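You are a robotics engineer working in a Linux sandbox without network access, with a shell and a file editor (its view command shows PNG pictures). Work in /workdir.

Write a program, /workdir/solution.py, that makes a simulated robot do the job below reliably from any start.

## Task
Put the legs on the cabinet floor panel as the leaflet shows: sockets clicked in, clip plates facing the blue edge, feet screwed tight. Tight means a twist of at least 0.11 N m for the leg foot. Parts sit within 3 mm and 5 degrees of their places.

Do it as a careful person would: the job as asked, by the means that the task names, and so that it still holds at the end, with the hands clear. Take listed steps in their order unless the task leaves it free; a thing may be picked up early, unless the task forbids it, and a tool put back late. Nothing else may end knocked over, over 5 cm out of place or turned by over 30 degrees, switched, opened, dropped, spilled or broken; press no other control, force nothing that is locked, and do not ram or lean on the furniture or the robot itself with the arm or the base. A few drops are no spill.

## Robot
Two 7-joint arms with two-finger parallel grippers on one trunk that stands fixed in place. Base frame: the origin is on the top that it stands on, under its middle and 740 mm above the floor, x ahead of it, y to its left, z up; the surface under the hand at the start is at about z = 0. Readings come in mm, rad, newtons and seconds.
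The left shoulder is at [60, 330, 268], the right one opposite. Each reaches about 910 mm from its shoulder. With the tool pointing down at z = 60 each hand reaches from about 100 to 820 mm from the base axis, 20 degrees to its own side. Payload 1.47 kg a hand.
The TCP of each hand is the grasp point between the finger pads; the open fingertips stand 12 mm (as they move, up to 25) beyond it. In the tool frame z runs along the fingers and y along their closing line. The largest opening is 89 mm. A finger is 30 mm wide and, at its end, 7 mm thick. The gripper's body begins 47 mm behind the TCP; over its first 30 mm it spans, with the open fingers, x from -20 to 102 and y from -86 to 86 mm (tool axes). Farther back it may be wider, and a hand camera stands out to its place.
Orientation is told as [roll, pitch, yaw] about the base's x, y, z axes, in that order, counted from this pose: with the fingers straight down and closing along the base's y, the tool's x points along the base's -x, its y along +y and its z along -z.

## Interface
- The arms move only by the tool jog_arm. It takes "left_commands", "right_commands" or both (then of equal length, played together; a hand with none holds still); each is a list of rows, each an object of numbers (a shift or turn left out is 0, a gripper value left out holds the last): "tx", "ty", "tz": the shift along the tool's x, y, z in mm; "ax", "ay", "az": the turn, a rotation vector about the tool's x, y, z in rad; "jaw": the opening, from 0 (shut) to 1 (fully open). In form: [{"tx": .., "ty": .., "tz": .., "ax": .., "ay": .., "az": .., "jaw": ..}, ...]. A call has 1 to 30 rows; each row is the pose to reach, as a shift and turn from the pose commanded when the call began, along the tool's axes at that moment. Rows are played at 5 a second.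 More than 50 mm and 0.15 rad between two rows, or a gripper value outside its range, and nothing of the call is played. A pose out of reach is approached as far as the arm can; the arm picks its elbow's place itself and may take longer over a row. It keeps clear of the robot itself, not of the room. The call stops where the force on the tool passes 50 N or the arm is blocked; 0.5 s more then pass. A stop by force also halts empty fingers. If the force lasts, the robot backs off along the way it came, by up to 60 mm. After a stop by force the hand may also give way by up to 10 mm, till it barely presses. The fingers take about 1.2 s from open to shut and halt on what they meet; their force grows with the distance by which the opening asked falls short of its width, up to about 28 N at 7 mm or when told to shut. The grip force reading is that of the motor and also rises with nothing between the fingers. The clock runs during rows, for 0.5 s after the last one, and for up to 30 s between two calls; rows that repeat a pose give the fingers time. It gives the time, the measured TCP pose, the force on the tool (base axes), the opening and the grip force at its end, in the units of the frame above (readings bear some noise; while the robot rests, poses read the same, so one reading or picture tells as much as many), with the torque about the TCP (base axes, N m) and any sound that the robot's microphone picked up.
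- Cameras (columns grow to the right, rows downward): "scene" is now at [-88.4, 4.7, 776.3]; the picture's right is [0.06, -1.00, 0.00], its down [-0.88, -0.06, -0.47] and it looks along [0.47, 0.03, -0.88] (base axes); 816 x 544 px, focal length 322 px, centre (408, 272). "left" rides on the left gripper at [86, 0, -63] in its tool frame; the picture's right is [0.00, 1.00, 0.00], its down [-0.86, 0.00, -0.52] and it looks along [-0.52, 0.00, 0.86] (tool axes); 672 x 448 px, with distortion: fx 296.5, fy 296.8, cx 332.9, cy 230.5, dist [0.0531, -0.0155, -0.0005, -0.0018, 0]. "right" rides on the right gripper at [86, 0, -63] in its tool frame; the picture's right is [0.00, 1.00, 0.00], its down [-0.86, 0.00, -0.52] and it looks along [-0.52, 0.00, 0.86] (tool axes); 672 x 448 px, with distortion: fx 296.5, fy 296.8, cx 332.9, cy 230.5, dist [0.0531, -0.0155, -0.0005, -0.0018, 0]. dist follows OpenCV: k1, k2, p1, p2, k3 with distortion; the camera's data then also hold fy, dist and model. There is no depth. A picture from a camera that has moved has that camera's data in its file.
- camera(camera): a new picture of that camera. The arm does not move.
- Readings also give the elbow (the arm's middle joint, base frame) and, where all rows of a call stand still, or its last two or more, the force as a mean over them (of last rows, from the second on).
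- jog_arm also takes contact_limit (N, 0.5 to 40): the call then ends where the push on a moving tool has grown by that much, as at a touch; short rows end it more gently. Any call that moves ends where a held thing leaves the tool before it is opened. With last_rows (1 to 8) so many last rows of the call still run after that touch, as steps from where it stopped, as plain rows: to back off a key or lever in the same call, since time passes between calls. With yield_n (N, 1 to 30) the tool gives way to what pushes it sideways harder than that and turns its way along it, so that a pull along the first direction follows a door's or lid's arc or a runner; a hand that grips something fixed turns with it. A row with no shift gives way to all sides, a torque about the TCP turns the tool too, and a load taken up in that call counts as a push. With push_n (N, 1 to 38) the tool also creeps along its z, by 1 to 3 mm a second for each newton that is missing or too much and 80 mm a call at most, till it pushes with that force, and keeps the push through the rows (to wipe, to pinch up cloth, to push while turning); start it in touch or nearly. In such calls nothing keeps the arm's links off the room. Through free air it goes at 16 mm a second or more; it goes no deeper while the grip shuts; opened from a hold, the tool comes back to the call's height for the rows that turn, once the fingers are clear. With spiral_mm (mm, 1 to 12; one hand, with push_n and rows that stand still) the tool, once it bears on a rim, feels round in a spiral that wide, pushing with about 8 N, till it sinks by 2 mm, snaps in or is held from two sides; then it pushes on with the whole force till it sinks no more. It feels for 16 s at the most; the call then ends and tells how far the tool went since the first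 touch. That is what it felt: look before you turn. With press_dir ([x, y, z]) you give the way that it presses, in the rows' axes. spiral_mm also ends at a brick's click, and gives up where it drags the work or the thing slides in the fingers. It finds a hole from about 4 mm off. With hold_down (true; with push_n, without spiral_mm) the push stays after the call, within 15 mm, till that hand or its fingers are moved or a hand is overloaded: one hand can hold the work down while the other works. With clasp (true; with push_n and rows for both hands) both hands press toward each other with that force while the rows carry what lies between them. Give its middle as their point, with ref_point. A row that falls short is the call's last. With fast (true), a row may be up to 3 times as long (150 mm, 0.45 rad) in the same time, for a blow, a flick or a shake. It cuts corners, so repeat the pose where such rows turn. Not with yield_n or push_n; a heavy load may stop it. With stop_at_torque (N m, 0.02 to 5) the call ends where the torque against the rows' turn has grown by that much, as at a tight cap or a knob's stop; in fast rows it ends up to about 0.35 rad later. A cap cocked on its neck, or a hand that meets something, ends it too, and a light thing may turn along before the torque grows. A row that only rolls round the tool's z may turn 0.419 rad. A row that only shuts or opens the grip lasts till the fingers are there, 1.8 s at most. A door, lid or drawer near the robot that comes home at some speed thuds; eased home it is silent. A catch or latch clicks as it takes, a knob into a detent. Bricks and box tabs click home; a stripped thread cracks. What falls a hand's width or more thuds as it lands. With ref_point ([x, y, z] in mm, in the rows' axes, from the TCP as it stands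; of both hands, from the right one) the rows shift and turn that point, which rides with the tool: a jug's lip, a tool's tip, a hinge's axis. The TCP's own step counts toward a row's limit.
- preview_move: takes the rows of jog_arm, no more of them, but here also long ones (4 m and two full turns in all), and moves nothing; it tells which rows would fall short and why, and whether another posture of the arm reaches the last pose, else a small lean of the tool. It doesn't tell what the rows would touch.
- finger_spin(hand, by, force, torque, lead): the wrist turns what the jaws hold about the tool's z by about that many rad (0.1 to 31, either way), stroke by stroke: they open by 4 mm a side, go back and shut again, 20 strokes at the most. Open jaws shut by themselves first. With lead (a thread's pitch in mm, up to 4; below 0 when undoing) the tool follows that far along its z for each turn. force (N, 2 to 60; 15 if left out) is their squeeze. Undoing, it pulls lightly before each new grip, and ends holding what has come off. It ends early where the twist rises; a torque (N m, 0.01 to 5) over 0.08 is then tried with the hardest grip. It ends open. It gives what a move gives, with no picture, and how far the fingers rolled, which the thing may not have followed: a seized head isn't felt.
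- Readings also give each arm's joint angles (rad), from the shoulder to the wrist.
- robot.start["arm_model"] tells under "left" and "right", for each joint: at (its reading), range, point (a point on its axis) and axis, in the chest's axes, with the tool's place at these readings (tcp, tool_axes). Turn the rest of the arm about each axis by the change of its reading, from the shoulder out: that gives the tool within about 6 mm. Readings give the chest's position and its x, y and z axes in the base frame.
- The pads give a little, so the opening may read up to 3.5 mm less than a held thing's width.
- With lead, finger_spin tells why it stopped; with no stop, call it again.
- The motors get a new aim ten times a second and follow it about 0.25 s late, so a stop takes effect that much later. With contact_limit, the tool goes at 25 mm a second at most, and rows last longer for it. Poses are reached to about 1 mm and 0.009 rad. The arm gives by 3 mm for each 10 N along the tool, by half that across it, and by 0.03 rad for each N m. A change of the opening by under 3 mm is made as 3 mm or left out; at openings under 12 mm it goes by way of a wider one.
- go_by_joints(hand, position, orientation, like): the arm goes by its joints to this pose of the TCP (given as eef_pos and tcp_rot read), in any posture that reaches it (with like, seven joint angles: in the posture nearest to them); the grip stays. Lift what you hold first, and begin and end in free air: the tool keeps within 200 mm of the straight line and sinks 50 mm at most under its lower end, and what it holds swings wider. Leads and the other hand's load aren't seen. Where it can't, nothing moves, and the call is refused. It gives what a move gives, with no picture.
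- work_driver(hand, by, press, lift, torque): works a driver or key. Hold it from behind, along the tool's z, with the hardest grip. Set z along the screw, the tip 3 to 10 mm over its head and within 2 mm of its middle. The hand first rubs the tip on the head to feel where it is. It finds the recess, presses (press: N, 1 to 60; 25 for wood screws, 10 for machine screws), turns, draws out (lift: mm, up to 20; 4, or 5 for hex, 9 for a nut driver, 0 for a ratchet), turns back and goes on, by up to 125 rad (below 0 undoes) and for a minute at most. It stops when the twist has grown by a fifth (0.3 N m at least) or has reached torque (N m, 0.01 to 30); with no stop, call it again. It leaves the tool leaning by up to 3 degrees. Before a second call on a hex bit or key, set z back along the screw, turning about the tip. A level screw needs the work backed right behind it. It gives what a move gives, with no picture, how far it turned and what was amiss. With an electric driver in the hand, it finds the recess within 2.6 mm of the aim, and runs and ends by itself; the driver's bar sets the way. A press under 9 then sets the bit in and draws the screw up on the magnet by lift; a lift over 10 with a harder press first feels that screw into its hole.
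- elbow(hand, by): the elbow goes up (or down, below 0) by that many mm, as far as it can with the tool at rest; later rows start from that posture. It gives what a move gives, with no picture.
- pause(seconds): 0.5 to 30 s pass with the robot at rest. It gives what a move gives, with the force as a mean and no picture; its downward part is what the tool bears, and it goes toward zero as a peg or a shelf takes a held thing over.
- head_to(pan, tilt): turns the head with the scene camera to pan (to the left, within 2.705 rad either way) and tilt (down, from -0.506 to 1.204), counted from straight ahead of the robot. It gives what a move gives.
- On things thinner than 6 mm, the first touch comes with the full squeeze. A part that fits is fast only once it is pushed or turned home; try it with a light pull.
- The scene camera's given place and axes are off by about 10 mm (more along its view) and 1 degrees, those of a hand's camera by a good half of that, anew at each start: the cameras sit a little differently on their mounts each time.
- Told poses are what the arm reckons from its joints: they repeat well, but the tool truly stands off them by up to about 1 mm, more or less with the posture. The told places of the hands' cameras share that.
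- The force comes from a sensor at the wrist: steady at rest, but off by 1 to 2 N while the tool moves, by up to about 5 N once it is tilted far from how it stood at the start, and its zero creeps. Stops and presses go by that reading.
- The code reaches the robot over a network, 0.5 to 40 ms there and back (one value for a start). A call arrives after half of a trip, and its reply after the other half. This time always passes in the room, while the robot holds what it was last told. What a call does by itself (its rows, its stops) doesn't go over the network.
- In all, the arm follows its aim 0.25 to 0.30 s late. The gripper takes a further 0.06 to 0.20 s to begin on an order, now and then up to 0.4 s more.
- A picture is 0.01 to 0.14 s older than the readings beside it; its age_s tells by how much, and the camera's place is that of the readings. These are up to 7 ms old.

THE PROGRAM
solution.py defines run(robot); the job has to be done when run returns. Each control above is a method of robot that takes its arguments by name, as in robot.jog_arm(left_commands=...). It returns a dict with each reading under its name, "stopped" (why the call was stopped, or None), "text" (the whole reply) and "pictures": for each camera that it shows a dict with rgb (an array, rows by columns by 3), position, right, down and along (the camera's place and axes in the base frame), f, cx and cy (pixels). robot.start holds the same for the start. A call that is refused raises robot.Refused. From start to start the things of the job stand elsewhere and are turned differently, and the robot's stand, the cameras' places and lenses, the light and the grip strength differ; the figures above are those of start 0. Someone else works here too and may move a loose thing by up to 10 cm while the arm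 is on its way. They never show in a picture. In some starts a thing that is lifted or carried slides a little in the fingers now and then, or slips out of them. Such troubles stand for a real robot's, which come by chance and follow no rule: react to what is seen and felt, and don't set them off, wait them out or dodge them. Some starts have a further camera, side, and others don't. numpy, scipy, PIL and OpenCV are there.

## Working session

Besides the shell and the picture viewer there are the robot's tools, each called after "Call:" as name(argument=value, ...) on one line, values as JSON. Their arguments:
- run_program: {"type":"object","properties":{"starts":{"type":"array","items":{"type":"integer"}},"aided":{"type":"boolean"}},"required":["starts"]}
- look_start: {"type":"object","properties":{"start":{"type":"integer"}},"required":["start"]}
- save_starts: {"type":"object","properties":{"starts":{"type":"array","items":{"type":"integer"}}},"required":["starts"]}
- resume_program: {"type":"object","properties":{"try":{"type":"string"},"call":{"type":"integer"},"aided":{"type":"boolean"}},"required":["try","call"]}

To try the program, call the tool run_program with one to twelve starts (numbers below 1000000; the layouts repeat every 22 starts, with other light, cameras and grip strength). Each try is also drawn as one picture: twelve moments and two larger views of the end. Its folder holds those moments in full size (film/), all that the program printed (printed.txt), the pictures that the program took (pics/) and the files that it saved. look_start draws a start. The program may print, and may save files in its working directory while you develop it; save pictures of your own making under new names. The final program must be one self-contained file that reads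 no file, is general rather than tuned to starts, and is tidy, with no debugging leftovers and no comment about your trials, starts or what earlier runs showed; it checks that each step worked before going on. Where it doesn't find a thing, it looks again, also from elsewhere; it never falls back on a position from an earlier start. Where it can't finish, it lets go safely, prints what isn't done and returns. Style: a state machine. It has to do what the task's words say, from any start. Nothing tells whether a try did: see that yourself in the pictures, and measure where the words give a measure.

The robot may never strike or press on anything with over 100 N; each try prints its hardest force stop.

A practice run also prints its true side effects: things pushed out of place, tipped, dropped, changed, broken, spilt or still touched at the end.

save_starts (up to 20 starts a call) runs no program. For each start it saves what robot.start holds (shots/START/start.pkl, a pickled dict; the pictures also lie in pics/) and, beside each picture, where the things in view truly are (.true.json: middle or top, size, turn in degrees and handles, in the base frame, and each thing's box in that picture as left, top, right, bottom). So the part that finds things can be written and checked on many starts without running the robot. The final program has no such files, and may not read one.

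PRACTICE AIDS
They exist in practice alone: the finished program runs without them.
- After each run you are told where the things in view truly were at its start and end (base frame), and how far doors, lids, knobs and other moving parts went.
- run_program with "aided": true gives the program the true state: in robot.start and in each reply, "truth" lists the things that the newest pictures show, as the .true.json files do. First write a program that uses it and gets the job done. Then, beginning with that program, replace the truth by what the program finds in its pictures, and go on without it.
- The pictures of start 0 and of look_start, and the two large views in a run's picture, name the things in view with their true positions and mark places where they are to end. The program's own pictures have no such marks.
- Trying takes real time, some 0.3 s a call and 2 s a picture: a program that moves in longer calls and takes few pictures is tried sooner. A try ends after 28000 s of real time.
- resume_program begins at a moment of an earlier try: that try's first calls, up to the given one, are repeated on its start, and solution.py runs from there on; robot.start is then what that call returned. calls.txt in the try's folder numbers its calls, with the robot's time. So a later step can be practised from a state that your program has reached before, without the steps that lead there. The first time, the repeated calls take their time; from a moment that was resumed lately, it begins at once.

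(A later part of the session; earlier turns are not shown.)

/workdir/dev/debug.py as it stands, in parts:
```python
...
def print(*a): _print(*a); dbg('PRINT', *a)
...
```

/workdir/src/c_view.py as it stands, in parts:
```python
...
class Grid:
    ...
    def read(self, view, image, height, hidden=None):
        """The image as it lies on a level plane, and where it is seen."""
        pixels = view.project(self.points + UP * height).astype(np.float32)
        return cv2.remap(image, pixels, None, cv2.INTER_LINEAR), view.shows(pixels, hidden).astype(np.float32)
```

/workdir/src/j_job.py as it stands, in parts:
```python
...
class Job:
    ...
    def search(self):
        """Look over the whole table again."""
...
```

```bash
cd /workdir; python3 - <<'E'
import glob,re,collections
H=collections.Counter(); big=[]; n=0; ends=[]
for f in sorted(glob.glob('runs/0[12]*/debug.txt')):
    L=open(f).read().split('\n'); m=0
    for i,l in enumerate(L):
        if 'stop0.' in l:
            t=re.search(r'T\[(\S+) (\S+) (\S+)\]',l); tz=float(t.group(3)); n+=1
            if tz>.35: big.append((f.split('/')[1],l.split()[0],tz,'stopped' in l))
        for w in re.findall(r'crack\w*|strip\w*',l): H[w]+=1
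print(n,len(big),H); print([b for b in big if not b[0].startswith('029_start17')])
E
grep -n "stop0" runs/029_start17/debug.txt | sed -n '/ 72[0-9] \| 73[0-9] \| 74[0-2] /p' | cut -c1-130
```

```text
617 93 Counter()
[('025_start2', '612', 1.12, False), ('025_start2', '613', 0.89, False), ('025_start2', '620', 1.11, False), ('025_start2', '621', 0.88, False), ('025_start2', '626', 1.16, False), ('025_start2', '627', 0.9, False), ('025_start2', '632', 1.15, False), ('025_start2', '633', 0.9, False), ('026_start100', '437', 1.0, False), ('026_start100', '748', 0.84, False), ('026_start104', '495', 1.09, False), ('026_start104', '496', 0.7, False), ('026_start104', '501', 1.07, False), ('026_start104', '502', 0.71, False), ('026_start104', '667', 0.69, False), ('026_start105', '410', 0.91, False), ('026_start105', '688', 0.86, False), ('026_start106', '470', 1.08, False), ('026_start106', '471', 0.95, False), ('026_start106', '476', 1.05, False), ('026_start106', '477', 0.98, False), ('026_start106', '571', 0.85, False), ('026_start106', '768', 1.3, False), ('026_start106', '769', 0.93, False), ('026_start106', '776', 1.29, False), ('026_start106', '777', 0.94, False), ('026_start106', '783', 1.28, False), ('026_start106', '784', 0.94, False), ('026_start106', '792', 1.26, False), ('026_start106', '793', 0.91, False), ('028_start14', '697', 1.06, False), ('028_start14', '698', 0.74, False), ('028_start14', '703', 1.07, False), ('028_start14', '704', 0.75, False), ('028_start14', '712', 1.07, False), ('028_start14', '713', 0.73, False), ('028_start14', '720', 1.05, False), ('028_start14', '721', 0.7, False), ('028_start14', '726', 1.08, False), ('028_start14', '727', 0.71, False), ('028_start14', '732', 1.06, False), ('028_start14', '733', 0.73, False), ('028_start14', '742',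 1.06, False), ('028_start14', '743', 0.74, False), ('028_start14', '749', 1.07, False), ('028_start14', '750', 0.71, False), ('028_start14', '755', 1.05, False), ('028_start14', '845', 1.28, False), ('028_start14', '846', 0.88, False), ('028_start14', '851', 1.31, False), ('028_start14', '852', 0.89, False), ('028_start14', '1040', 1.35, False), ('028_start14', '1041', 0.93, False), ('028_start14', '1046', 1.21, False), ('028_start14', '1047', 0.92, False), ('028_start7', '781', 1.34, False), ('028_start7', '782', 0.86, False), ('028_start7', '938', 1.02, False), ('028_start7', '1027', 1.12, False), ('028_start7', '1028', 0.99, False), ('028_start7', '1033', 1.07, False), ('028_start7', '1034', 0.99, False), ('029_start16', '830', 1.06, False), ('029_start16', '995', 0.73, False), ('029_start16', '1088', 1.16, False), ('029_start16', '1089', 0.97, False), ('029_start16', '1094', 1.11, False), ('029_start16', '1095', 0.98, False), ('029_start16', '1100', 1.13, False), ('029_start16', '1101', 0.92, False), ('029_start16', '1107', 1.13, False), ('029_start16', '1108', 0.97, False), ('029_start16', '1114', 1.2, False), ('029_start16', '1115', 1.0, False), ('029_start21', '940', 0.96, False), ('029_start34', '596', 1.01, False), ('029_start34', '692', 0.67, False), ('029_start34', '879', 1.03, False), ('029_start34', '880', 0.7, False), ('029_start34', '885', 1.02, False)]
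956:   720 t1180 l jog18 stop0.3 [445.5 210.0 153.1] [-0.2 -0.2 42.0] F[-1.1 -0.4 3.7] T[0.00 -0.01 0.02] op52.7  
957:   721 t1182 l jog7 stop0.3 [444.8 209.2 152.7] [0.2 -0.2 -10.0] F[1.4 0.4 3.1] T[0.07 -0.18 0.03] op52.7  
965:   729 t1199 l jog18 stop0.3 [445.4 209.2 151.4] [0.3 -0.4 42.4] F[-0.4 1.8 0.3] T[0.20 -0.02 0.02] op52.7  
966:   730 t1200 l jog7 stop0.3 [444.9 209.5 150.9] [0.1 -0.2 -10.1] F[1.5 2.6 0.8] T[0.40 -0.14 0.02] op52.7  
971:   735 t1214 l jog18 stop0.3 [445.2 209.9 150.2] [-0.1 0.0 41.9] F[-0.8 -0.4 3.2] T[0.02 0.04 0.02] op52.7  
972:   736 t1216 l jog7 stop0.3 [444.8 209.6 149.8] [0.1 -0.2 -9.6] F[1.0 2.2 2.7] T[0.00 -0.07 0.20] op52.7  
977:   741 t1229 l jog18 stop0.3 [445.1 209.9 149.1] [0.1 -0.2 44.2] F[-0.7 1.7 0.2] T[0.03 0.00 1.06] op53.6  
978:   742 t1232 l jog8 stop0.3 [444.0 209.7 149.3] [0.0 -0.2 -11.0] F[-1.3 3.3 -0.3] T[0.08 0.01 0.71] op53.3  
```

```bash
cd /workdir && wc -l src/*.py && cat src/a_head.py src/b_things.py
```

```text
  153 src/a_head.py
  127 src/b_things.py
  129 src/c_view.py
  123 src/d_panel.py
  193 src/e_find.py
  145 src/f_room.py
  122 src/g_body.py
  275 src/h_arm.py
  282 src/i_plan.py
  500 src/j_job.py
 2049 total
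"""Fit the levelling legs to the cabinet floor panel.

The hand cameras find the panel, calibrate themselves on it and find the loose parts. A state
machine then takes the parts in the leaflet's order (sockets, legs, clips, feet): it looks at a
part closely, picks it, measures how it lies in the fingers, sets it in by feel and checks the
result. Lengths are in mm, angles in rad, poses are 4 x 4 matrices in the base frame.
"""
from collections import Counter
from contextlib import suppress
from dataclasses import dataclass, field, replace
from functools import cache
from itertools import islice

import cv2
import numpy as np
from scipy.ndimage import map_coordinates
from scipy.optimize import least_squares
from scipy.spatial import ConvexHull
from scipy.spatial.transform import Rotation

# ------------------------------------------------------------------------------------ geometry

HANDS = ("left", "right")
UP = np.array([0.0, 0.0, 1.0])
TOOL_DOWN = np.diag([-1.0, 1.0, -1.0])
QUARTER = np.pi / 2
DEG = np.pi / 180


def rot_y(angle):
    c, s = np.cos(angle), np.sin(angle)
    return np.array([[c, 0, s], [0, 1.0, 0], [-s, 0, c]])


def rot_z(angle):
    c, s = np.cos(angle), np.sin(angle)
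    return np.array([[c, -s, 0], [s, c, 0], [0, 0, 1.0]])


def turn(vector):
    return cv2.Rodrigues(np.asarray(vector, float))[0]


def turn_vector(axes):
    return Rotation.from_matrix(axes).as_rotvec()


def frame(place=(0, 0, 0), axes=np.eye(3)):
    pose = np.eye(4)
    pose[:3, :3], pose[:3, 3] = axes, place
    return pose


def inverse(pose):
    return frame(-pose[:3, :3].T @ pose[:3, 3], pose[:3, :3].T)


def apply(pose, points):
    return np.asarray(points, float) @ pose[:3, :3].T + pose[:3, 3]


def shifted(pose, offset):
    return frame(pose[:3, 3] + offset, pose[:3, :3])


def heading(vector):
    return np.arctan2(vector[1], vector[0])


def yaw_of(pose):
    return heading(pose[:3, 0])


def tilt_of(pose):
    return np.arccos(np.clip(pose[2, 2], -1, 1))


def stands(pose):
    return tilt_of(pose) < 4 * DEG


def wrap(angle, period=2 * np.pi):
    return (angle + period / 2) % period - period / 2


def unit(vector):
    return vector / np.maximum(np.linalg.norm(vector, axis=-1, keepdims=True), 1e-9)


def flat_distance(a, b):
    return np.hypot(a[0] - b[0], a[1] - b[1])


def line(start, goal, step, angle=0.12):
    """Poses along the straight way to the goal, the start left out."""
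    shift, twist = goal[:3, 3] - start[:3, 3], turn_vector(goal[:3, :3] @ start[:3, :3].T)
    count = int(max(1, np.ceil(np.linalg.norm(shift) / step), np.ceil(np.linalg.norm(twist) / angle)))
    return [frame(start[:3, 3] + shift * k, turn(twist * k) @ start[:3, :3]) for k in np.arange(1, count + 1) / count]


def row_count(start, goal):
    """About how many rows the way between two poses takes."""
    angle = np.arccos(np.clip((np.sum(start[:3, :3] * goal[:3, :3]) - 1) / 2, -1, 1))
    return max(np.linalg.norm(goal[:3, 3] - start[:3, 3]) / 46, angle / 0.14)


def row(shift, twist=(0, 0, 0)):
    """One row of jog_arm."""
    return dict(zip(("tx", "ty", "tz", "ax", "ay", "az"), map(float, (*shift, *twist))))


def circle(radius, height, count=40):
    angles = np.linspace(0, 2 * np.pi, count, endpoint=False)
    return np.stack([radius * np.cos(angles), radius * np.sin(angles), np.full(count, height)], 1)


def rings(*profile):
    """Corners of a convex solid of revolution, given as (radius, height) pairs."""
    return np.vstack([circle(radius, height) for radius, height in profile])


def block(xs, ys, zs):
    return np.array([[x, y, z] for x in xs for y in ys for z in zs], float)


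def studs(*profile):
    """A few points on each of these (radius, height) circles."""
    return np.vstack([circle(radius, height, 10) for radius, height in profile])


def ring_sectors(inner, outer, height, span, count):
    """Convex pieces of a C-shaped ring whose gap faces -x."""
    angles = np.linspace(-span, span, count + 1)
    return [np.array([[r * np.cos(a), r * np.sin(a), z] for a in pair for r in (inner, outer) for z in (0, height)])
            for pair in zip(angles, angles[1:])]


class Solid:
    """A convex obstacle."""

    def __init__(self, corners):
        self.planes = np.unique(ConvexHull(corners).equations.round(3), axis=0)
        self.low, self.high = corners.min(0), corners.max(0)

    def gaps(self, points):
        """Distances of the points from it, never told too large."""
        gaps = np.linalg.norm(np.maximum(np.maximum(self.low - points, points - self.high), 0), axis=-1)
        near = gaps < 90
        outside = (points[near] @ self.planes[:, :3].T + self.planes[:, 3]).max(-1, initial=-np.inf)
        gaps[near] = np.where(gaps[near] > 0, np.maximum(outside, gaps[near]), outside)
        return gaps


# ---------------------------------------------------------------------------------- the things

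PANEL_HALF = np.array([140.0, 200.0])
PANEL_TOP = 19.0
HOLE_RADIUS = 17.6
# Panel frame: x runs from the blue edge to the back. The two front holes come first.
HOLES = np.array([[-85.0, 140.0], [-85.0, -140.0], [85.0, 140.0], [85.0, -140.0]])
CLAMPS = [block((-half, half), (side * inner, side * 225), (0, top))
          for side in (1, -1) for half, inner, top in ((20, 200, 19), (15, 185, 24))]
LEAFLET = np.vstack([block((-96.5, 96.5), (-210, 210), (0,)), block((38, 42), (-210, 210), (265,))])


@dataclass(eq=False)
class Kind:
    """A sort of part. Its frame has the origin in the middle of its underside."""
    name: str
    count: int
    height: float
    darkness: float       # how much darker than wood it is; below 0 it is lighter
    pieces: list          # convex pieces of its shape
    inner: np.ndarray     # points that lie just inside it
    marks: np.ndarray     # points at which it is surely dark, or surely light
    width: float          # where it is gripped
    tips: float           # height of the fingertips in the grip
    rim: float            # height of its underside where it meets the rim of its place
    seat: float           # height of its underside in its place
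    slack: float          # how far above that it may stop when it is lowered
    falls: list           # its axes in the ways that it may come to lie after a fall
    lies: list            # its axes in the ways that it can be laid down, the nearest to upright first
    holds: list           # closing line, middle and width of the grips that work from any side

    def __post_init__(self):
        self.corners = np.vstack(self.pieces)
        self.solid = Solid(self.corners)

    def resting(self, axes, spot):
        """Its pose when it rests on this spot with these axes."""
        middle = axes @ UP * self.height / 2
        return frame(spot - (middle[0], middle[1], (self.corners @ axes[2]).min()), axes)


def tilts(*degrees):
    return [rot_y(angle * DEG) for angle in degrees]


def round_holds(*profile):
    """Holds from all round on a round part, given as (width, height) pairs."""
    return [(closing, (0, 0, height), width) for width, height in profile for closing in circle(1, 0, 36)[:18]]


SOCKET = Kind("socket", 4, 35, 0.5,
              [rings((16.1, 0), (17.2, 2), (17.2, 10.5)), rings((28.6, 10.5), (28.6, 15.5)),
               rings((22.6, 15.5), (22.6, 35))],
              studs((14, 2), (26, 13), (20, 33)), studs((7, 35)), width=46, tips=18.5, rim=19, seat=8.5, slack=5,
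              falls=tilts(0, 40, 75, 107, 145, 180), lies=tilts(0, 18, 107, 180), holds=round_holds((57, 13), (46, 28)))
TENON = np.vstack([block((-half + a, half - a), (-half + b, half - b), (z,))
                   for half, z in ((11.7, 0), (12.6, 1.5), (12.6, 18)) for a, b in ((0, 1), (1, 0))])
LEG = Kind("leg", 4, 105, 0.5,
           [TENON, rings((18.7, 18), (18.7, 78.5)), rings((13.4, 78.5), (13.4, 102), (12, 105))],
           studs((10, 3), (16, 22), (16, 50), (16, 76), (11, 102)), studs((14, 30), (14, 70)),
           width=38, tips=51, rim=43.5, seat=26, slack=3,
           falls=tilts(0, 65, 90, 115), lies=tilts(0, 90), holds=round_holds((38, 55), (28, 97)))
CLIP_TOP = np.vstack([circle(22, 19, 24)[np.r_[0:10, 15:24]], block((33,), np.linspace(-22, 22, 9), (19,))])
ON_SIDE = turn((QUARTER, 0, 0))
CLIP = Kind("clip", 2, 20, -0.25,
            ring_sectors(19.9, 24.1, 20, 150 * DEG, 14)
            + [block((22, 31), (-8, 8), (0, 20)), block((30.5, 35), (-25, 25), (0, 20))],
            CLIP_TOP, CLIP_TOP, width=48, tips=13, rim=106, seat=43.5, slack=3,
            falls=tilts(0, 90, -90) + [ON_SIDE], lies=tilts(0, 90) + [ON_SIDE],
            holds=[((0, 1, 0), (0, 0, 10), 48), ((1, 0, 0), (7, 0, 10), 56),
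                   (UP, (4, 20, 10), 20), (UP, (26, 0, 10), 20)])
FOOT = Kind("foot", 4, 38, 0.0, [rings((20, 0), (20, 26)), rings((27, 26), (27, 37), (26.5, 38))],
            studs((16, 3), (24, 28), (24, 37)), studs((18, 38), (8, 38)), width=53, tips=21, rim=131, seat=106, slack=14,
            falls=tilts(0, 40, 75, 107, 145, 180), lies=tilts(0, 18, 75, 100, 180), holds=round_holds((53, 32), (40, 10)))
KINDS = (SOCKET, LEG, CLIP, FOOT)


@dataclass(eq=False)
class Part:
    kind: Kind
    pose: np.ndarray
    score: float = 1.0        # how well its outline agreed with the picture
    shown: float = 1.0        # the share of its outline that the picture showed
    seen_from: float = 0.0    # distance of the camera that measured it, counted larger the less was shown
    hole: int = None          # where it is fitted, or None while it is loose
    fast: bool = False        # a socket has clicked, a foot is tight
    done: bool = False        # it was seen to sit as it should
    doubtful: bool = False    # what it is and how it lies has yet to be found out
    tried: list = field(default_factory=list)    # tool poses from which it could not be made out or gripped

    def pieces(self):
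        return [apply(self.pose, piece) for piece in self.kind.pieces]

    def middle(self):
        return apply(self.pose, UP * self.kind.height / 2)

    def was_tried(self, pose):
        return any(row_count(pose, old) < 6 for old in self.tried)

    def gaps(self, points):
        return self.kind.solid.gaps(apply(inverse(self.pose), points))


def levelled(kind, pose):
    """The pose of a nearly upright part once it stands upright."""
    middle = apply(pose, UP * kind.height / 2)
    return frame((*middle[:2], apply(pose, kind.corners)[:, 2].min()), rot_z(yaw_of(pose)))


def finger_reach(opening):
    """How far the fingertips stand beyond the TCP."""
    return np.sqrt(55.0 ** 2 - (opening / 2 - 8.9) ** 2) - 30.0


def finger_pieces(opening):
    """Convex pieces of the fingers and their links, in the tool frame."""
    pad, tip = opening / 2, finger_reach(opening)
    elbow_y, elbow_z = 56 + 0.35 * opening, tip - 73 - 0.08 * opening
    pieces = []
    for side in (1, -1):
        pieces.append(block((-15, 15), (side * pad, side * (pad + 7)), (tip - 10, tip)))
        pieces.append(block((-16, 16), (side * pad, side * (pad + 15)), (tip - 45, tip - 9)))
        pieces.append(np.vstack([block((-17, 17), (side * pad, side * (pad + 19)), (tip - 40,)),
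                                 block((-17, 17), (side * max(pad - 16, 0), side * elbow_y), (elbow_z,))]))
    return pieces
```

```bash
cd /workdir && cat src/j_job.py
```

```text
# ------------------------------------------------------------------------------------- the job

SURVEY_HEADINGS = np.array([35, -5, -45, -80]) * DEG
THREAD_LEAD = 3 / (2 * np.pi)    # per rad
STROKE_TWIST, TIGHT = 0.3, 0.22  # N m: the twist at which a stroke ends, and the least that counts as tight
SEATED = 4.0                     # how far above its place a part may seem to be
LIMITS = {"setback": 40, "survey": 3, "search": 12, "inspect": 40, "relay": 30, "aim": 3, "trim": 3, "regrip": 3}


class Job:
    """The state machine: each state does its step and returns the next state."""

    def __init__(self, robot):
        readings = dict(robot.start)
        self.arms = [Arm(robot, hand, readings) for hand in HANDS]
        self.counts = Counter()
        self.views = []       # the pictures that the room is mapped from
        self.room = None
        self.openings = []    # hole, arm and lean for the places that are due next
        self.arm = None       # the arm at work
        self.part = None      # the part that it works on
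        self.grip = None
        self.hole = None      # where the part goes; None if it is only put down on the panel
        self.seat = None      # the part's place, as the last picture showed it
        self.home = None      # the tool's pose when it holds the part in that place
        self.seen = None      # the part's pose, as the last picture showed it

    def run(self):
        state = self.survey
        while state:
            try:
                state = state()
            except Setback as setback:
                print("Setback:", setback)
                state = self.recover if self.allows("setback") else self.finish
        steps = [f"{kind.name} {hole + 1}" for kind, hole in self.open_steps()]
        print("Not done: " + ", ".join(steps) if steps else "All parts are fitted.")

    # Bookkeeping

    def allows(self, what):
        self.counts[what] += 1
        return self.counts[what] <= LIMITS[what]

    def open_steps(self):
        done = [(part.kind, part.hole) for part in self.room.parts if part.done] if self.room else []
        return [(kind, hole) for kind in KINDS for hole in range(kind.count) if (kind, hole) not in done]

    def note_fitted(self):
        """List the part as being in its place, to be checked there."""
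        self.part = Part(self.part.kind, seat_pose(self.room, self.part.kind, self.hole), hole=self.hole)
        self.room.parts.append(self.part)

    # Shared moves

    def park(self, arm):
        if row_count(arm.pose(), parking(arm.hand)) > 0.5:
            arm.grip(FULL_OPENING)
            arm.travel(parking(arm.hand))

    def take_over(self, arm):
        for other in self.arms:
            if other is not arm:
                self.park(other)
        self.arm = arm

    def sweep(self, round_number):
        """Pictures of the whole table, in each round from other places."""
        views = []
        for arm in self.arms:
            for outward in SURVEY_HEADINGS + (0, 15, -15)[round_number % 3] * DEG:
                arm.fly(lookout(arm.hand, outward, 330 + 60 * (round_number % 2)))
                views.append(arm.look())
            arm.fly(parking(arm.hand))
            views.append(arm.look())
        return views

    def close_on(self, pose, distance, width):
        """From that far behind the pose, feel the way to it and close the fingers."""
        arm, above = self.arm, backed(pose, distance)
        arm.move(above)
        arm.align(np.zeros(3), above[:3, 3])
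        arm.tare()
        if arm.feel(pose[:3, 2] * (pose[2, 3] - arm.pose()[2, 3]) / pose[2, 2], 4, 6):
            raise Setback(f"the fingers met something on their way to the {self.part.kind.name}")
        arm.grip(0)
        if not width - 5 < arm.opening() < width + 3:
            raise Setback(f"the fingers did not close on the {self.part.kind.name}")

    def take_load(self, pose):
        """The part, at this pose, is now in the fingers."""
        self.room.parts.remove(self.part)
        self.arm.load = Part(self.part.kind, inverse(self.arm.pose()) @ pose)
        self.arm.width = self.arm.opening()

    # Measuring

    def hidden(self, view, but=None):
        mask = self.room.hidden(view, but)
        if self.arm.load:
            mask |= view.cover([apply(view.tool, piece) for piece in self.arm.load.pieces()], 5)
        return mask

    def look_around(self):
        view = self.arm.look()
        self.room.take_in(view, self.hidden(view))
        return view

    def measure_load(self, view):
        """Find how the part lies in the fingers now: as before, slid along its axis, or moved in any way."""
        load, looks = self.arm.load, [(view, view.fingers)]
        kind, pose = load.kind, view.tool @ load.pose
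        pivot = view.tool @ frame((0, 0, 14), rot_y(np.arctan2(load.pose[0, 2], load.pose[2, 2])))
        twist = {LEG: 0.3, CLIP: 0.05}.get(kind, 0)
        still = ranked(fit_part(looks, kind, pose @ frame(axes=rot_z(spin * DEG)), pivot, (0.5, 1, 0.4, 0, 0.004, twist),
                                (6, 4, 2.5, 2.5)) for spin in (range(0, 90, 18) if kind is LEG else (0,)))[0]
        pose = pose @ frame(axes=rot_z(yaw_of(inverse(pose) @ still.pose)))
        slid = fit_part(looks, kind, pose, pivot, (0.5, 1, 5, 0, 0.008, twist), (16, 8, 4, 2.5, 2.5))
        moved = fit_part(looks, kind, pose, pivot, (3, 1, 4, 0, 0.08, twist), (24, 16, 8, 4, 2.5))
        fit = ranked([still, replace(slid, score=slid.score - 0.06), replace(moved, score=moved.score - 0.2)])[0]
        load.pose, load.score = inverse(view.tool) @ fit.pose, fit.score

    def measure_place(self, view):
        """The motion that takes the hole from where it is mapped to where this view shows it."""
        near = self.room.hole(self.hole)[:3, 3] + UP * PANEL_TOP
        return refit_panel(view, self.room.panel, near, self.hidden(view)) @ inverse(self.room.panel)

    def measure_fitted(self, view, motion, part):
        """Fit a part that is in its place, or has stuck on the way there."""
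        kind, hidden = part.kind, self.hidden(view, part)
        spread = (0.8, 0.8, 2, 0.01, 0.01, 0.2) if kind is CLIP else (0.4, 0.4, 3, 0.01, 0.01, 0)
        fits = []
        for height in np.arange(0, kind.rim - kind.seat + 4, 7):
            for yaw in np.array([0, 15, -15, 30, -30] if kind is CLIP else [0]) * DEG:
                pose = motion @ part.pose @ frame(UP * height, rot_z(yaw))
                fits.append(fit_part([(view, hidden)], kind, pose, pose, spread))
                fits[-1].score -= 0.005 * height
        fit = ranked(fits)[0]
        if kind is SOCKET:
            fit.pose = square_yaw(view, fit.pose, hidden)
        return fit

    # States: finding things

    def survey(self):
        """Find the panel, calibrate the cameras on it and list the parts."""
        if not self.allows("survey"):
            return self.finish
        for arm in self.arms:
            arm.move(shifted(arm.pose(), UP * max(0, 350 - arm.pose()[2, 3])))
            arm.fly(parking(arm.hand))
        self.views = self.sweep(self.counts["survey"] - 1)
        high = [view for view in self.views if view.axes[2, 2] < -0.95]
        panel, contrast = search_panel(high)
        panel, agreement = calibrate(high, panel)
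        if contrast < 0.12 or agreement < 0.75:
            raise Setback("the panel was not found")
        self.map_room(face_blue_edge(high, panel))
        return self.calibrate_closely

    def map_room(self, panel):
        for view in self.views:
            view.refresh()
        self.room = Room(panel, find_leaflet(self.views, panel), find_table(self.views, panel))
        for view in self.views:
            self.room.take_in(view, self.room.hidden(view))
        for arm in self.arms:
            arm.room = self.room

    def calibrate_closely(self):
        """Look at the panel from near by and from all sides, for an exact calibration."""
        for arm in self.arms:
            self.take_over(arm)
            for angle, back in ((0, 40), (90, 60), (135, 20), (-90, 60), (-135, 20)):
                pose = self.room.panel @ frame(axes=rot_z(angle * DEG)) @ frame((-back, 0, 200), tool_axes(0))
                if arm.gaps([pose], FULL_OPENING)[0] > WAY_MARGIN and arm.route(arm.pose(), pose, FULL_OPENING):
                    arm.travel(pose)
                    self.views.append(arm.look())
        self.map_room(calibrate(self.views, self.room.panel)[0])
        self.views = []
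        return self.choose

    def search(self):
        """Look over the whole table again."""
        if not self.allows("search"):
            return self.finish
        for arm in self.arms:
            arm.barred = []
            self.park(arm)
        self.room.take_in_strays(self.sweep(self.counts["search"]))
        return self.choose

    def inspect(self):
        """Look at a doubtful thing from three sides, to find out what it is and how it lies."""
        if not self.allows("inspect"):
            return self.finish
        room, views = self.room, []
        thing = next(part for part in room.parts if part.doubtful)
        target = Part(thing.kind, thing.pose)
        for arm in sorted(self.arms, key=lambda arm: arm.distance(thing.pose)):
            while len(views) < 3 and (pose := viewpoint(arm, target, self.counts["inspect"])) is not None:
                self.take_over(arm)
                arm.grip(FULL_OPENING)
                arm.travel(pose)
                target.tried.append(pose)
                views.append(arm.look())
        looks = [(view, room.explained(view, thing)) for view in views]
        room.parts.remove(thing)
        fits = ranked(fit_fallen(looks, kind, thing.middle(), room.standing) for kind in dict(self.open_steps()) if looks)
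        if fits and fits[0].score > 0.45:
            part = replace(fits[0], tried=thing.tried)
            part.pose = levelled(part.kind, part.pose) if stands(part.pose) else part.pose
            room.parts = [old for old in room.parts if old not in room.overlapping(part)] + [part]
        return self.choose

    def choose(self):
        """Settle on the next part, the hand that takes it and the place where it goes."""
        steps = self.open_steps()
        if not steps:
            return self.finish
        if any(part.doubtful for part in self.room.parts):
            return self.inspect
        kind = steps[0][0]
        parts = sorted(self.room.loose(kind), key=lambda part: (part.pose[2, 3] < 10, -part.score))
        standing = [part for part in parts if stands(part.pose)]
        able = {hole: servers(self.arms, kind, hole) for other, hole in steps if other is kind}
        self.openings = sorted(((hole, arm, lean) for hole in able for arm, lean in able[hole]),
                               key=lambda option: (len(able[option[0]]), option[1] is not self.arm,
                                                   option[1].distance(self.room.hole(option[0]))))
        rightings = (righting_way(self.arms, part, kind.lies) for part in parts if part not in standing)
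        way = (next(filter(None, rightings), None) or direct_way(self.openings, standing)
               or relay_way(self.arms, standing[::-1]))
        if not way or way[3] is None and not self.allows("relay"):
            return self.search
        arm, self.part, self.grip, self.hole = way
        self.home = None
        for what in ("aim", "trim", "regrip"):
            self.counts[what] = 0
        self.take_over(arm)
        return self.pick

    # States: carrying

    def pick(self):
        """Look at the part from above and once more just before the fingers pass it, then lift it."""
        arm, part, grip = self.arm, self.part, self.grip
        arm.grip(grip.opening)
        arm.travel(backed(part.pose @ grip.pose, HOVER))
        part.tried.append(arm.pose())
        clear = clearing_distance(grip)
        for close in (False, True):
            expected = part.pose
            view = arm.look() if close else self.look_around()
            listed = part in self.room.parts and part.kind is grip.kind
            fit = fit_resting(view, part.kind, part.pose, self.hidden(view, part))
            part.doubtful = listed and fit.score < 0.35
            if listed and not part.doubtful:
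                # The turn of a standing leg is that of its tenon, which does not matter for the grip.
                part.pose = frame(fit.pose[:3, 3], expected[:3, :3]) if part.kind is LEG and stands(expected) else fit.pose
            if not listed or part.doubtful or not grip_is_free(arm, part, grip):
                arm.move(backed(expected @ grip.pose, HOVER))
                if close:
                    self.look_around()
                return self.choose
            if not close:
                arm.move(backed(part.pose @ grip.pose, clear))
        self.close_on(part.pose @ grip.pose, clear, grip.width)
        self.take_load(part.pose)
        arm.load.pose[1, 3] = inverse(grip.pose)[1, 3]
        arm.go(lift_way(arm.pose()))
        self.measure_load(arm.look())
        return self.put_down if self.hole is None else self.aim

    def put_down(self):
        """Put the part down, as nearly upright as the grip allows, where it is easier to take."""
        arm = self.arm
        self.hole = self.home = None
        rest = best_rest(arm, self.arms, self.openings)
        if rest is None:
            return self.finish
        arm.travel(lift_way(rest @ inverse(arm.load.pose))[-1])
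        self.measure_load(arm.look())
        home = rest @ inverse(arm.load.pose)
        arm.go(lift_way(home)[::-1][:-1])
        arm.tare()
        arm.feel(-UP * 18, 4, 4)
        arm.feel(-UP * 14, 1, 2.5)
        self.room.parts.append(Part(arm.load.kind, rest, seen_from=1000, doubtful=not stands(rest)))
        arm.release()
        arm.move(backed(arm.pose(), HOVER))
        return self.choose

    def aim(self):
        """Carry the part over its place and measure both in one picture."""
        arm, room, kind = self.arm, self.room, self.arm.load.kind
        self.home = None
        angle = best_turn(arm, arm.load, self.hole)
        if angle is None or not self.allows("aim"):
            return self.put_down
        seat = seat_pose(room, kind, self.hole) @ frame(axes=rot_z(angle))
        arm.travel(shifted(seat, UP * (kind.rim - kind.seat + HOVER_AT_PLACE)) @ inverse(arm.load.pose))
        view = arm.look()
        self.measure_load(view)
        motion = self.measure_place(view)
        seat, held = motion @ seat, arm.pose() @ arm.load.pose
        if kind is LEG:
            socket = self.measure_fitted(view, motion, room.fitted(SOCKET, self.hole)).pose
            seat = frame((*socket[:2, 3], seat[2, 3]), rot_z(yaw_of(held) + wrap(yaw_of(socket) - yaw_of(held), QUARTER)))
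        elif kind is not CLIP:
            seat = frame(seat[:3, 3], rot_z(yaw_of(held)))
        self.seat, self.home = seat, seat @ inverse(arm.load.pose)
        return self.insert

    # States: fitting

    def insert(self):
        """Lower the part by feel; where it meets the rim, the torque tells which way to shift it."""
        arm, kind, held = self.arm, self.arm.load.kind, self.arm.load.pose
        rise = UP * (kind.rim - kind.seat + 4)
        lowest = lowest_level(arm, self.home)
        if kind is CLIP:
            arm.move(shifted(self.home, rise + UP * 28))
            arm.feel(-UP * 28, 3, 3)
        else:
            arm.move(shifted(self.home, rise))
        for _ in range(6):
            arm.align(held[:3, 3], self.seat[:3, 3])
            arm.tare()
            arm.lower(lowest, 4 if kind in (SOCKET, FOOT) else 8 if kind is LEG else 2.5)
            if arm.pose()[2, 3] < max(lowest + 2.5, self.home[2, 3] + kind.slack):
                return {SOCKET: self.click, FOOT: self.start_thread}.get(kind, self.let_go)
            force, torque = arm.wrench()[:3], 1000 * arm.wrench()[3:]
            torque -= np.cross(arm.pose()[:3, :3] @ held[:3, 3], force)
            toward_contact = unit(np.cross(UP, torque))
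            self.seat = shifted(self.seat, toward_contact if kind in (CLIP, FOOT) else -toward_contact)
            arm.nudge([UP * (self.home[2, 3] + rise[2] + 2 - arm.pose()[2, 3]) * share for share in (0.5, 1)])
            if kind is LEG and abs(torque[2]) > 20:
                self.seat = self.seat @ frame(axes=rot_z(2.5 * DEG * np.sign(torque[2])))
                arm.move(shifted(self.seat, rise) @ inverse(held))
        raise Setback(f"the {kind.name} did not go in")

    def click(self):
        """Push the socket home, giving way sideways between the pushes."""
        arm = self.arm
        for push in (25, 32, 38, 38, 38):
            if "snap" not in arm.sounds:
                arm.nudge([0.1 * arm.wrench()[:3] * (1, 1, 0)])
                arm.play([row((0, 0, 0))] * 8, push_n=push, press_dir=(-UP @ arm.pose()[:3, :3]).tolist())
        if "snap" not in arm.sounds:
            arm.nudge([-UP, -2 * UP, -2 * UP])
        if "snap" not in arm.sounds:
            raise Setback("the socket did not click")
        return self.let_go

    def let_go(self):
        """Leave the part in its place."""
        arm = self.arm
        arm.unload()
        self.note_fitted()
        self.part.fast = "snap" in arm.sounds
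        arm.release(10)
        arm.move(shifted(arm.pose(), UP * 90))
        return self.check

    def start_thread(self):
        """Leave the foot resting on its thread."""
        arm = self.arm
        arm.unload()
        self.note_fitted()
        self.seen = shifted(self.seat, UP * (arm.pose()[2, 3] - self.home[2, 3]))
        arm.release()
        return self.screw

    def screw(self):
        """Turn the foot down its thread, stroke by stroke, till it is tight."""
        arm, foot = self.arm, self.part
        axis, opening, held = self.seat[:3, 3], FOOT.width + 12, inverse(self.home) @ self.seat
        height = self.seen[2, 3] - axis[2]

        def turned(angle, rise):
            return frame(axis + UP * max(rise, 0), rot_z(angle)) @ frame(-axis) @ self.home

        first, last = stroke_range(arm, turned, opening, self.hole)
        stroke, angle = np.arange(first, last - 0.01, -STROKE_STEP), 0.0
        arm.move(turned(angle, height))
        for _ in range(int(12 * np.pi / max(first - last, 0.5))):
            arm.go([turned(step, height) for step in np.arange(angle, first + 0.01, STROKE_STEP)])
            arm.align(held[:3, 3], axis)
            arm.tare()
            arm.grip(0)
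            if arm.opening() < FOOT.width - 5:
                raise Setback("the fingers did not close on the foot")
            poses = [turned(step, height - (first - step) * THREAD_LEAD) for step in stroke]
            foot.fast = bool(arm.follow(poses, stop_at_torque=STROKE_TWIST)) and arm.twist(held[:3, 3], TIGHT)
            angle = stroke[np.argmin([row_count(arm.pose(), pose) for pose in poses])]
            height -= (first - angle) * THREAD_LEAD
            arm.grip(opening)
            if foot.fast:
                break
        arm.move(shifted(arm.pose(), UP * 90))
        return self.check

    def trim(self):
        """Turn a clip so that its plate faces the blue edge."""
        for arm in sorted(self.arms, key=lambda arm: arm is not self.arm):
            grip = turning_grip(arm, self.seen, self.seat)
            if grip is not None:
                self.take_over(arm)
                arm.grip(PLATE_WIDTH + 14)
                arm.travel(backed(self.seen @ grip, HOVER))
                self.close_on(self.seen @ grip, 28, PLATE_WIDTH)
                arm.follow(line(arm.pose(), self.seat @ grip, 2, 0.03) + [self.seat @ grip])
                arm.release()
                arm.move(backed(self.seat @ grip, HOVER))
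                return self.check
        return self.regrip

    def regrip(self):
        """Take hold again of a part that has not gone home."""
        arm, kind = self.arm, self.part.kind
        pose = shifted(self.home, UP * (self.seen[2, 3] - self.seat[2, 3]))
        arm.grip(kind.width + 12)
        arm.travel(shifted(pose, UP * 70))
        if kind is FOOT:
            return self.screw
        self.close_on(pose, 60, kind.width)
        self.take_load(self.seen)
        arm.move(shifted(arm.pose(), UP * (kind.rim - kind.seat + 40)), 10)
        self.counts["aim"] = 0
        return self.aim

    def check(self):
        """See whether the part sits in its place."""
        part, view = self.part, self.arm.look()
        motion = self.measure_place(view)
        fit = self.measure_fitted(view, motion, part)
        self.seen, seat = fit.pose, motion @ part.pose
        if fit.score < 0.45:
            part.tried.append(view.tool)
            pose = viewpoint(self.arm, part) if len(part.tried) < 3 else None
            if pose is not None:
                self.arm.travel(pose)
                return self.check
            self.room.parts.remove(part)
            self.home = None
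            return self.search
        if self.seen[2, 3] > seat[2, 3] + SEATED or part.kind in (SOCKET, FOOT) and not part.fast:
            return self.regrip if self.allows("regrip") else self.finish
        if part.kind is CLIP and abs(yaw_of(inverse(seat) @ self.seen)) > (2 + 0.8 * self.counts["trim"]) * DEG:
            self.seat = seat
            return self.trim if self.allows("trim") else self.finish
        if part.kind is SOCKET:
            part.pose = frame(part.pose[:3, 3], rot_z(yaw_of(self.seen)))
        part.done, self.home = True, None
        return self.choose

    # States: setbacks and the end

    def recover(self):
        """Get the hand clear and find out how things stand."""
        arm = self.arm
        if arm is None:
            return self.survey
        lost = arm.load is not None and not arm.holds()
        if lost:
            arm.load = None
        arm.unload()
        if not arm.load and arm.opening() > 5:
            arm.release()
        arm.withdraw()
        if self.views:
            return self.calibrate_closely
        if arm.load:
            return self.put_down if self.hole is None else self.aim
        arm.grip(FULL_OPENING)
        if self.home is not None:
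            if self.part not in self.room.parts:
                self.note_fitted()
            return self.check
        if self.part in self.room.loose():
            self.part.doubtful = True
        return self.search if lost else self.choose

    def finish(self):
        """Set down whatever is still held and take the hands away."""
        for arm in self.arms:
            with suppress(Setback):
                if arm.holds():
                    arm.tare()
                    arm.lower(20, 3)
                    arm.release()
                    arm.move(backed(arm.pose(), HOVER))
            arm.load, arm.barred = None, []
            with suppress(Setback):
                if self.room:
                    self.park(arm)


def run(robot):
    Job(robot).run()
```

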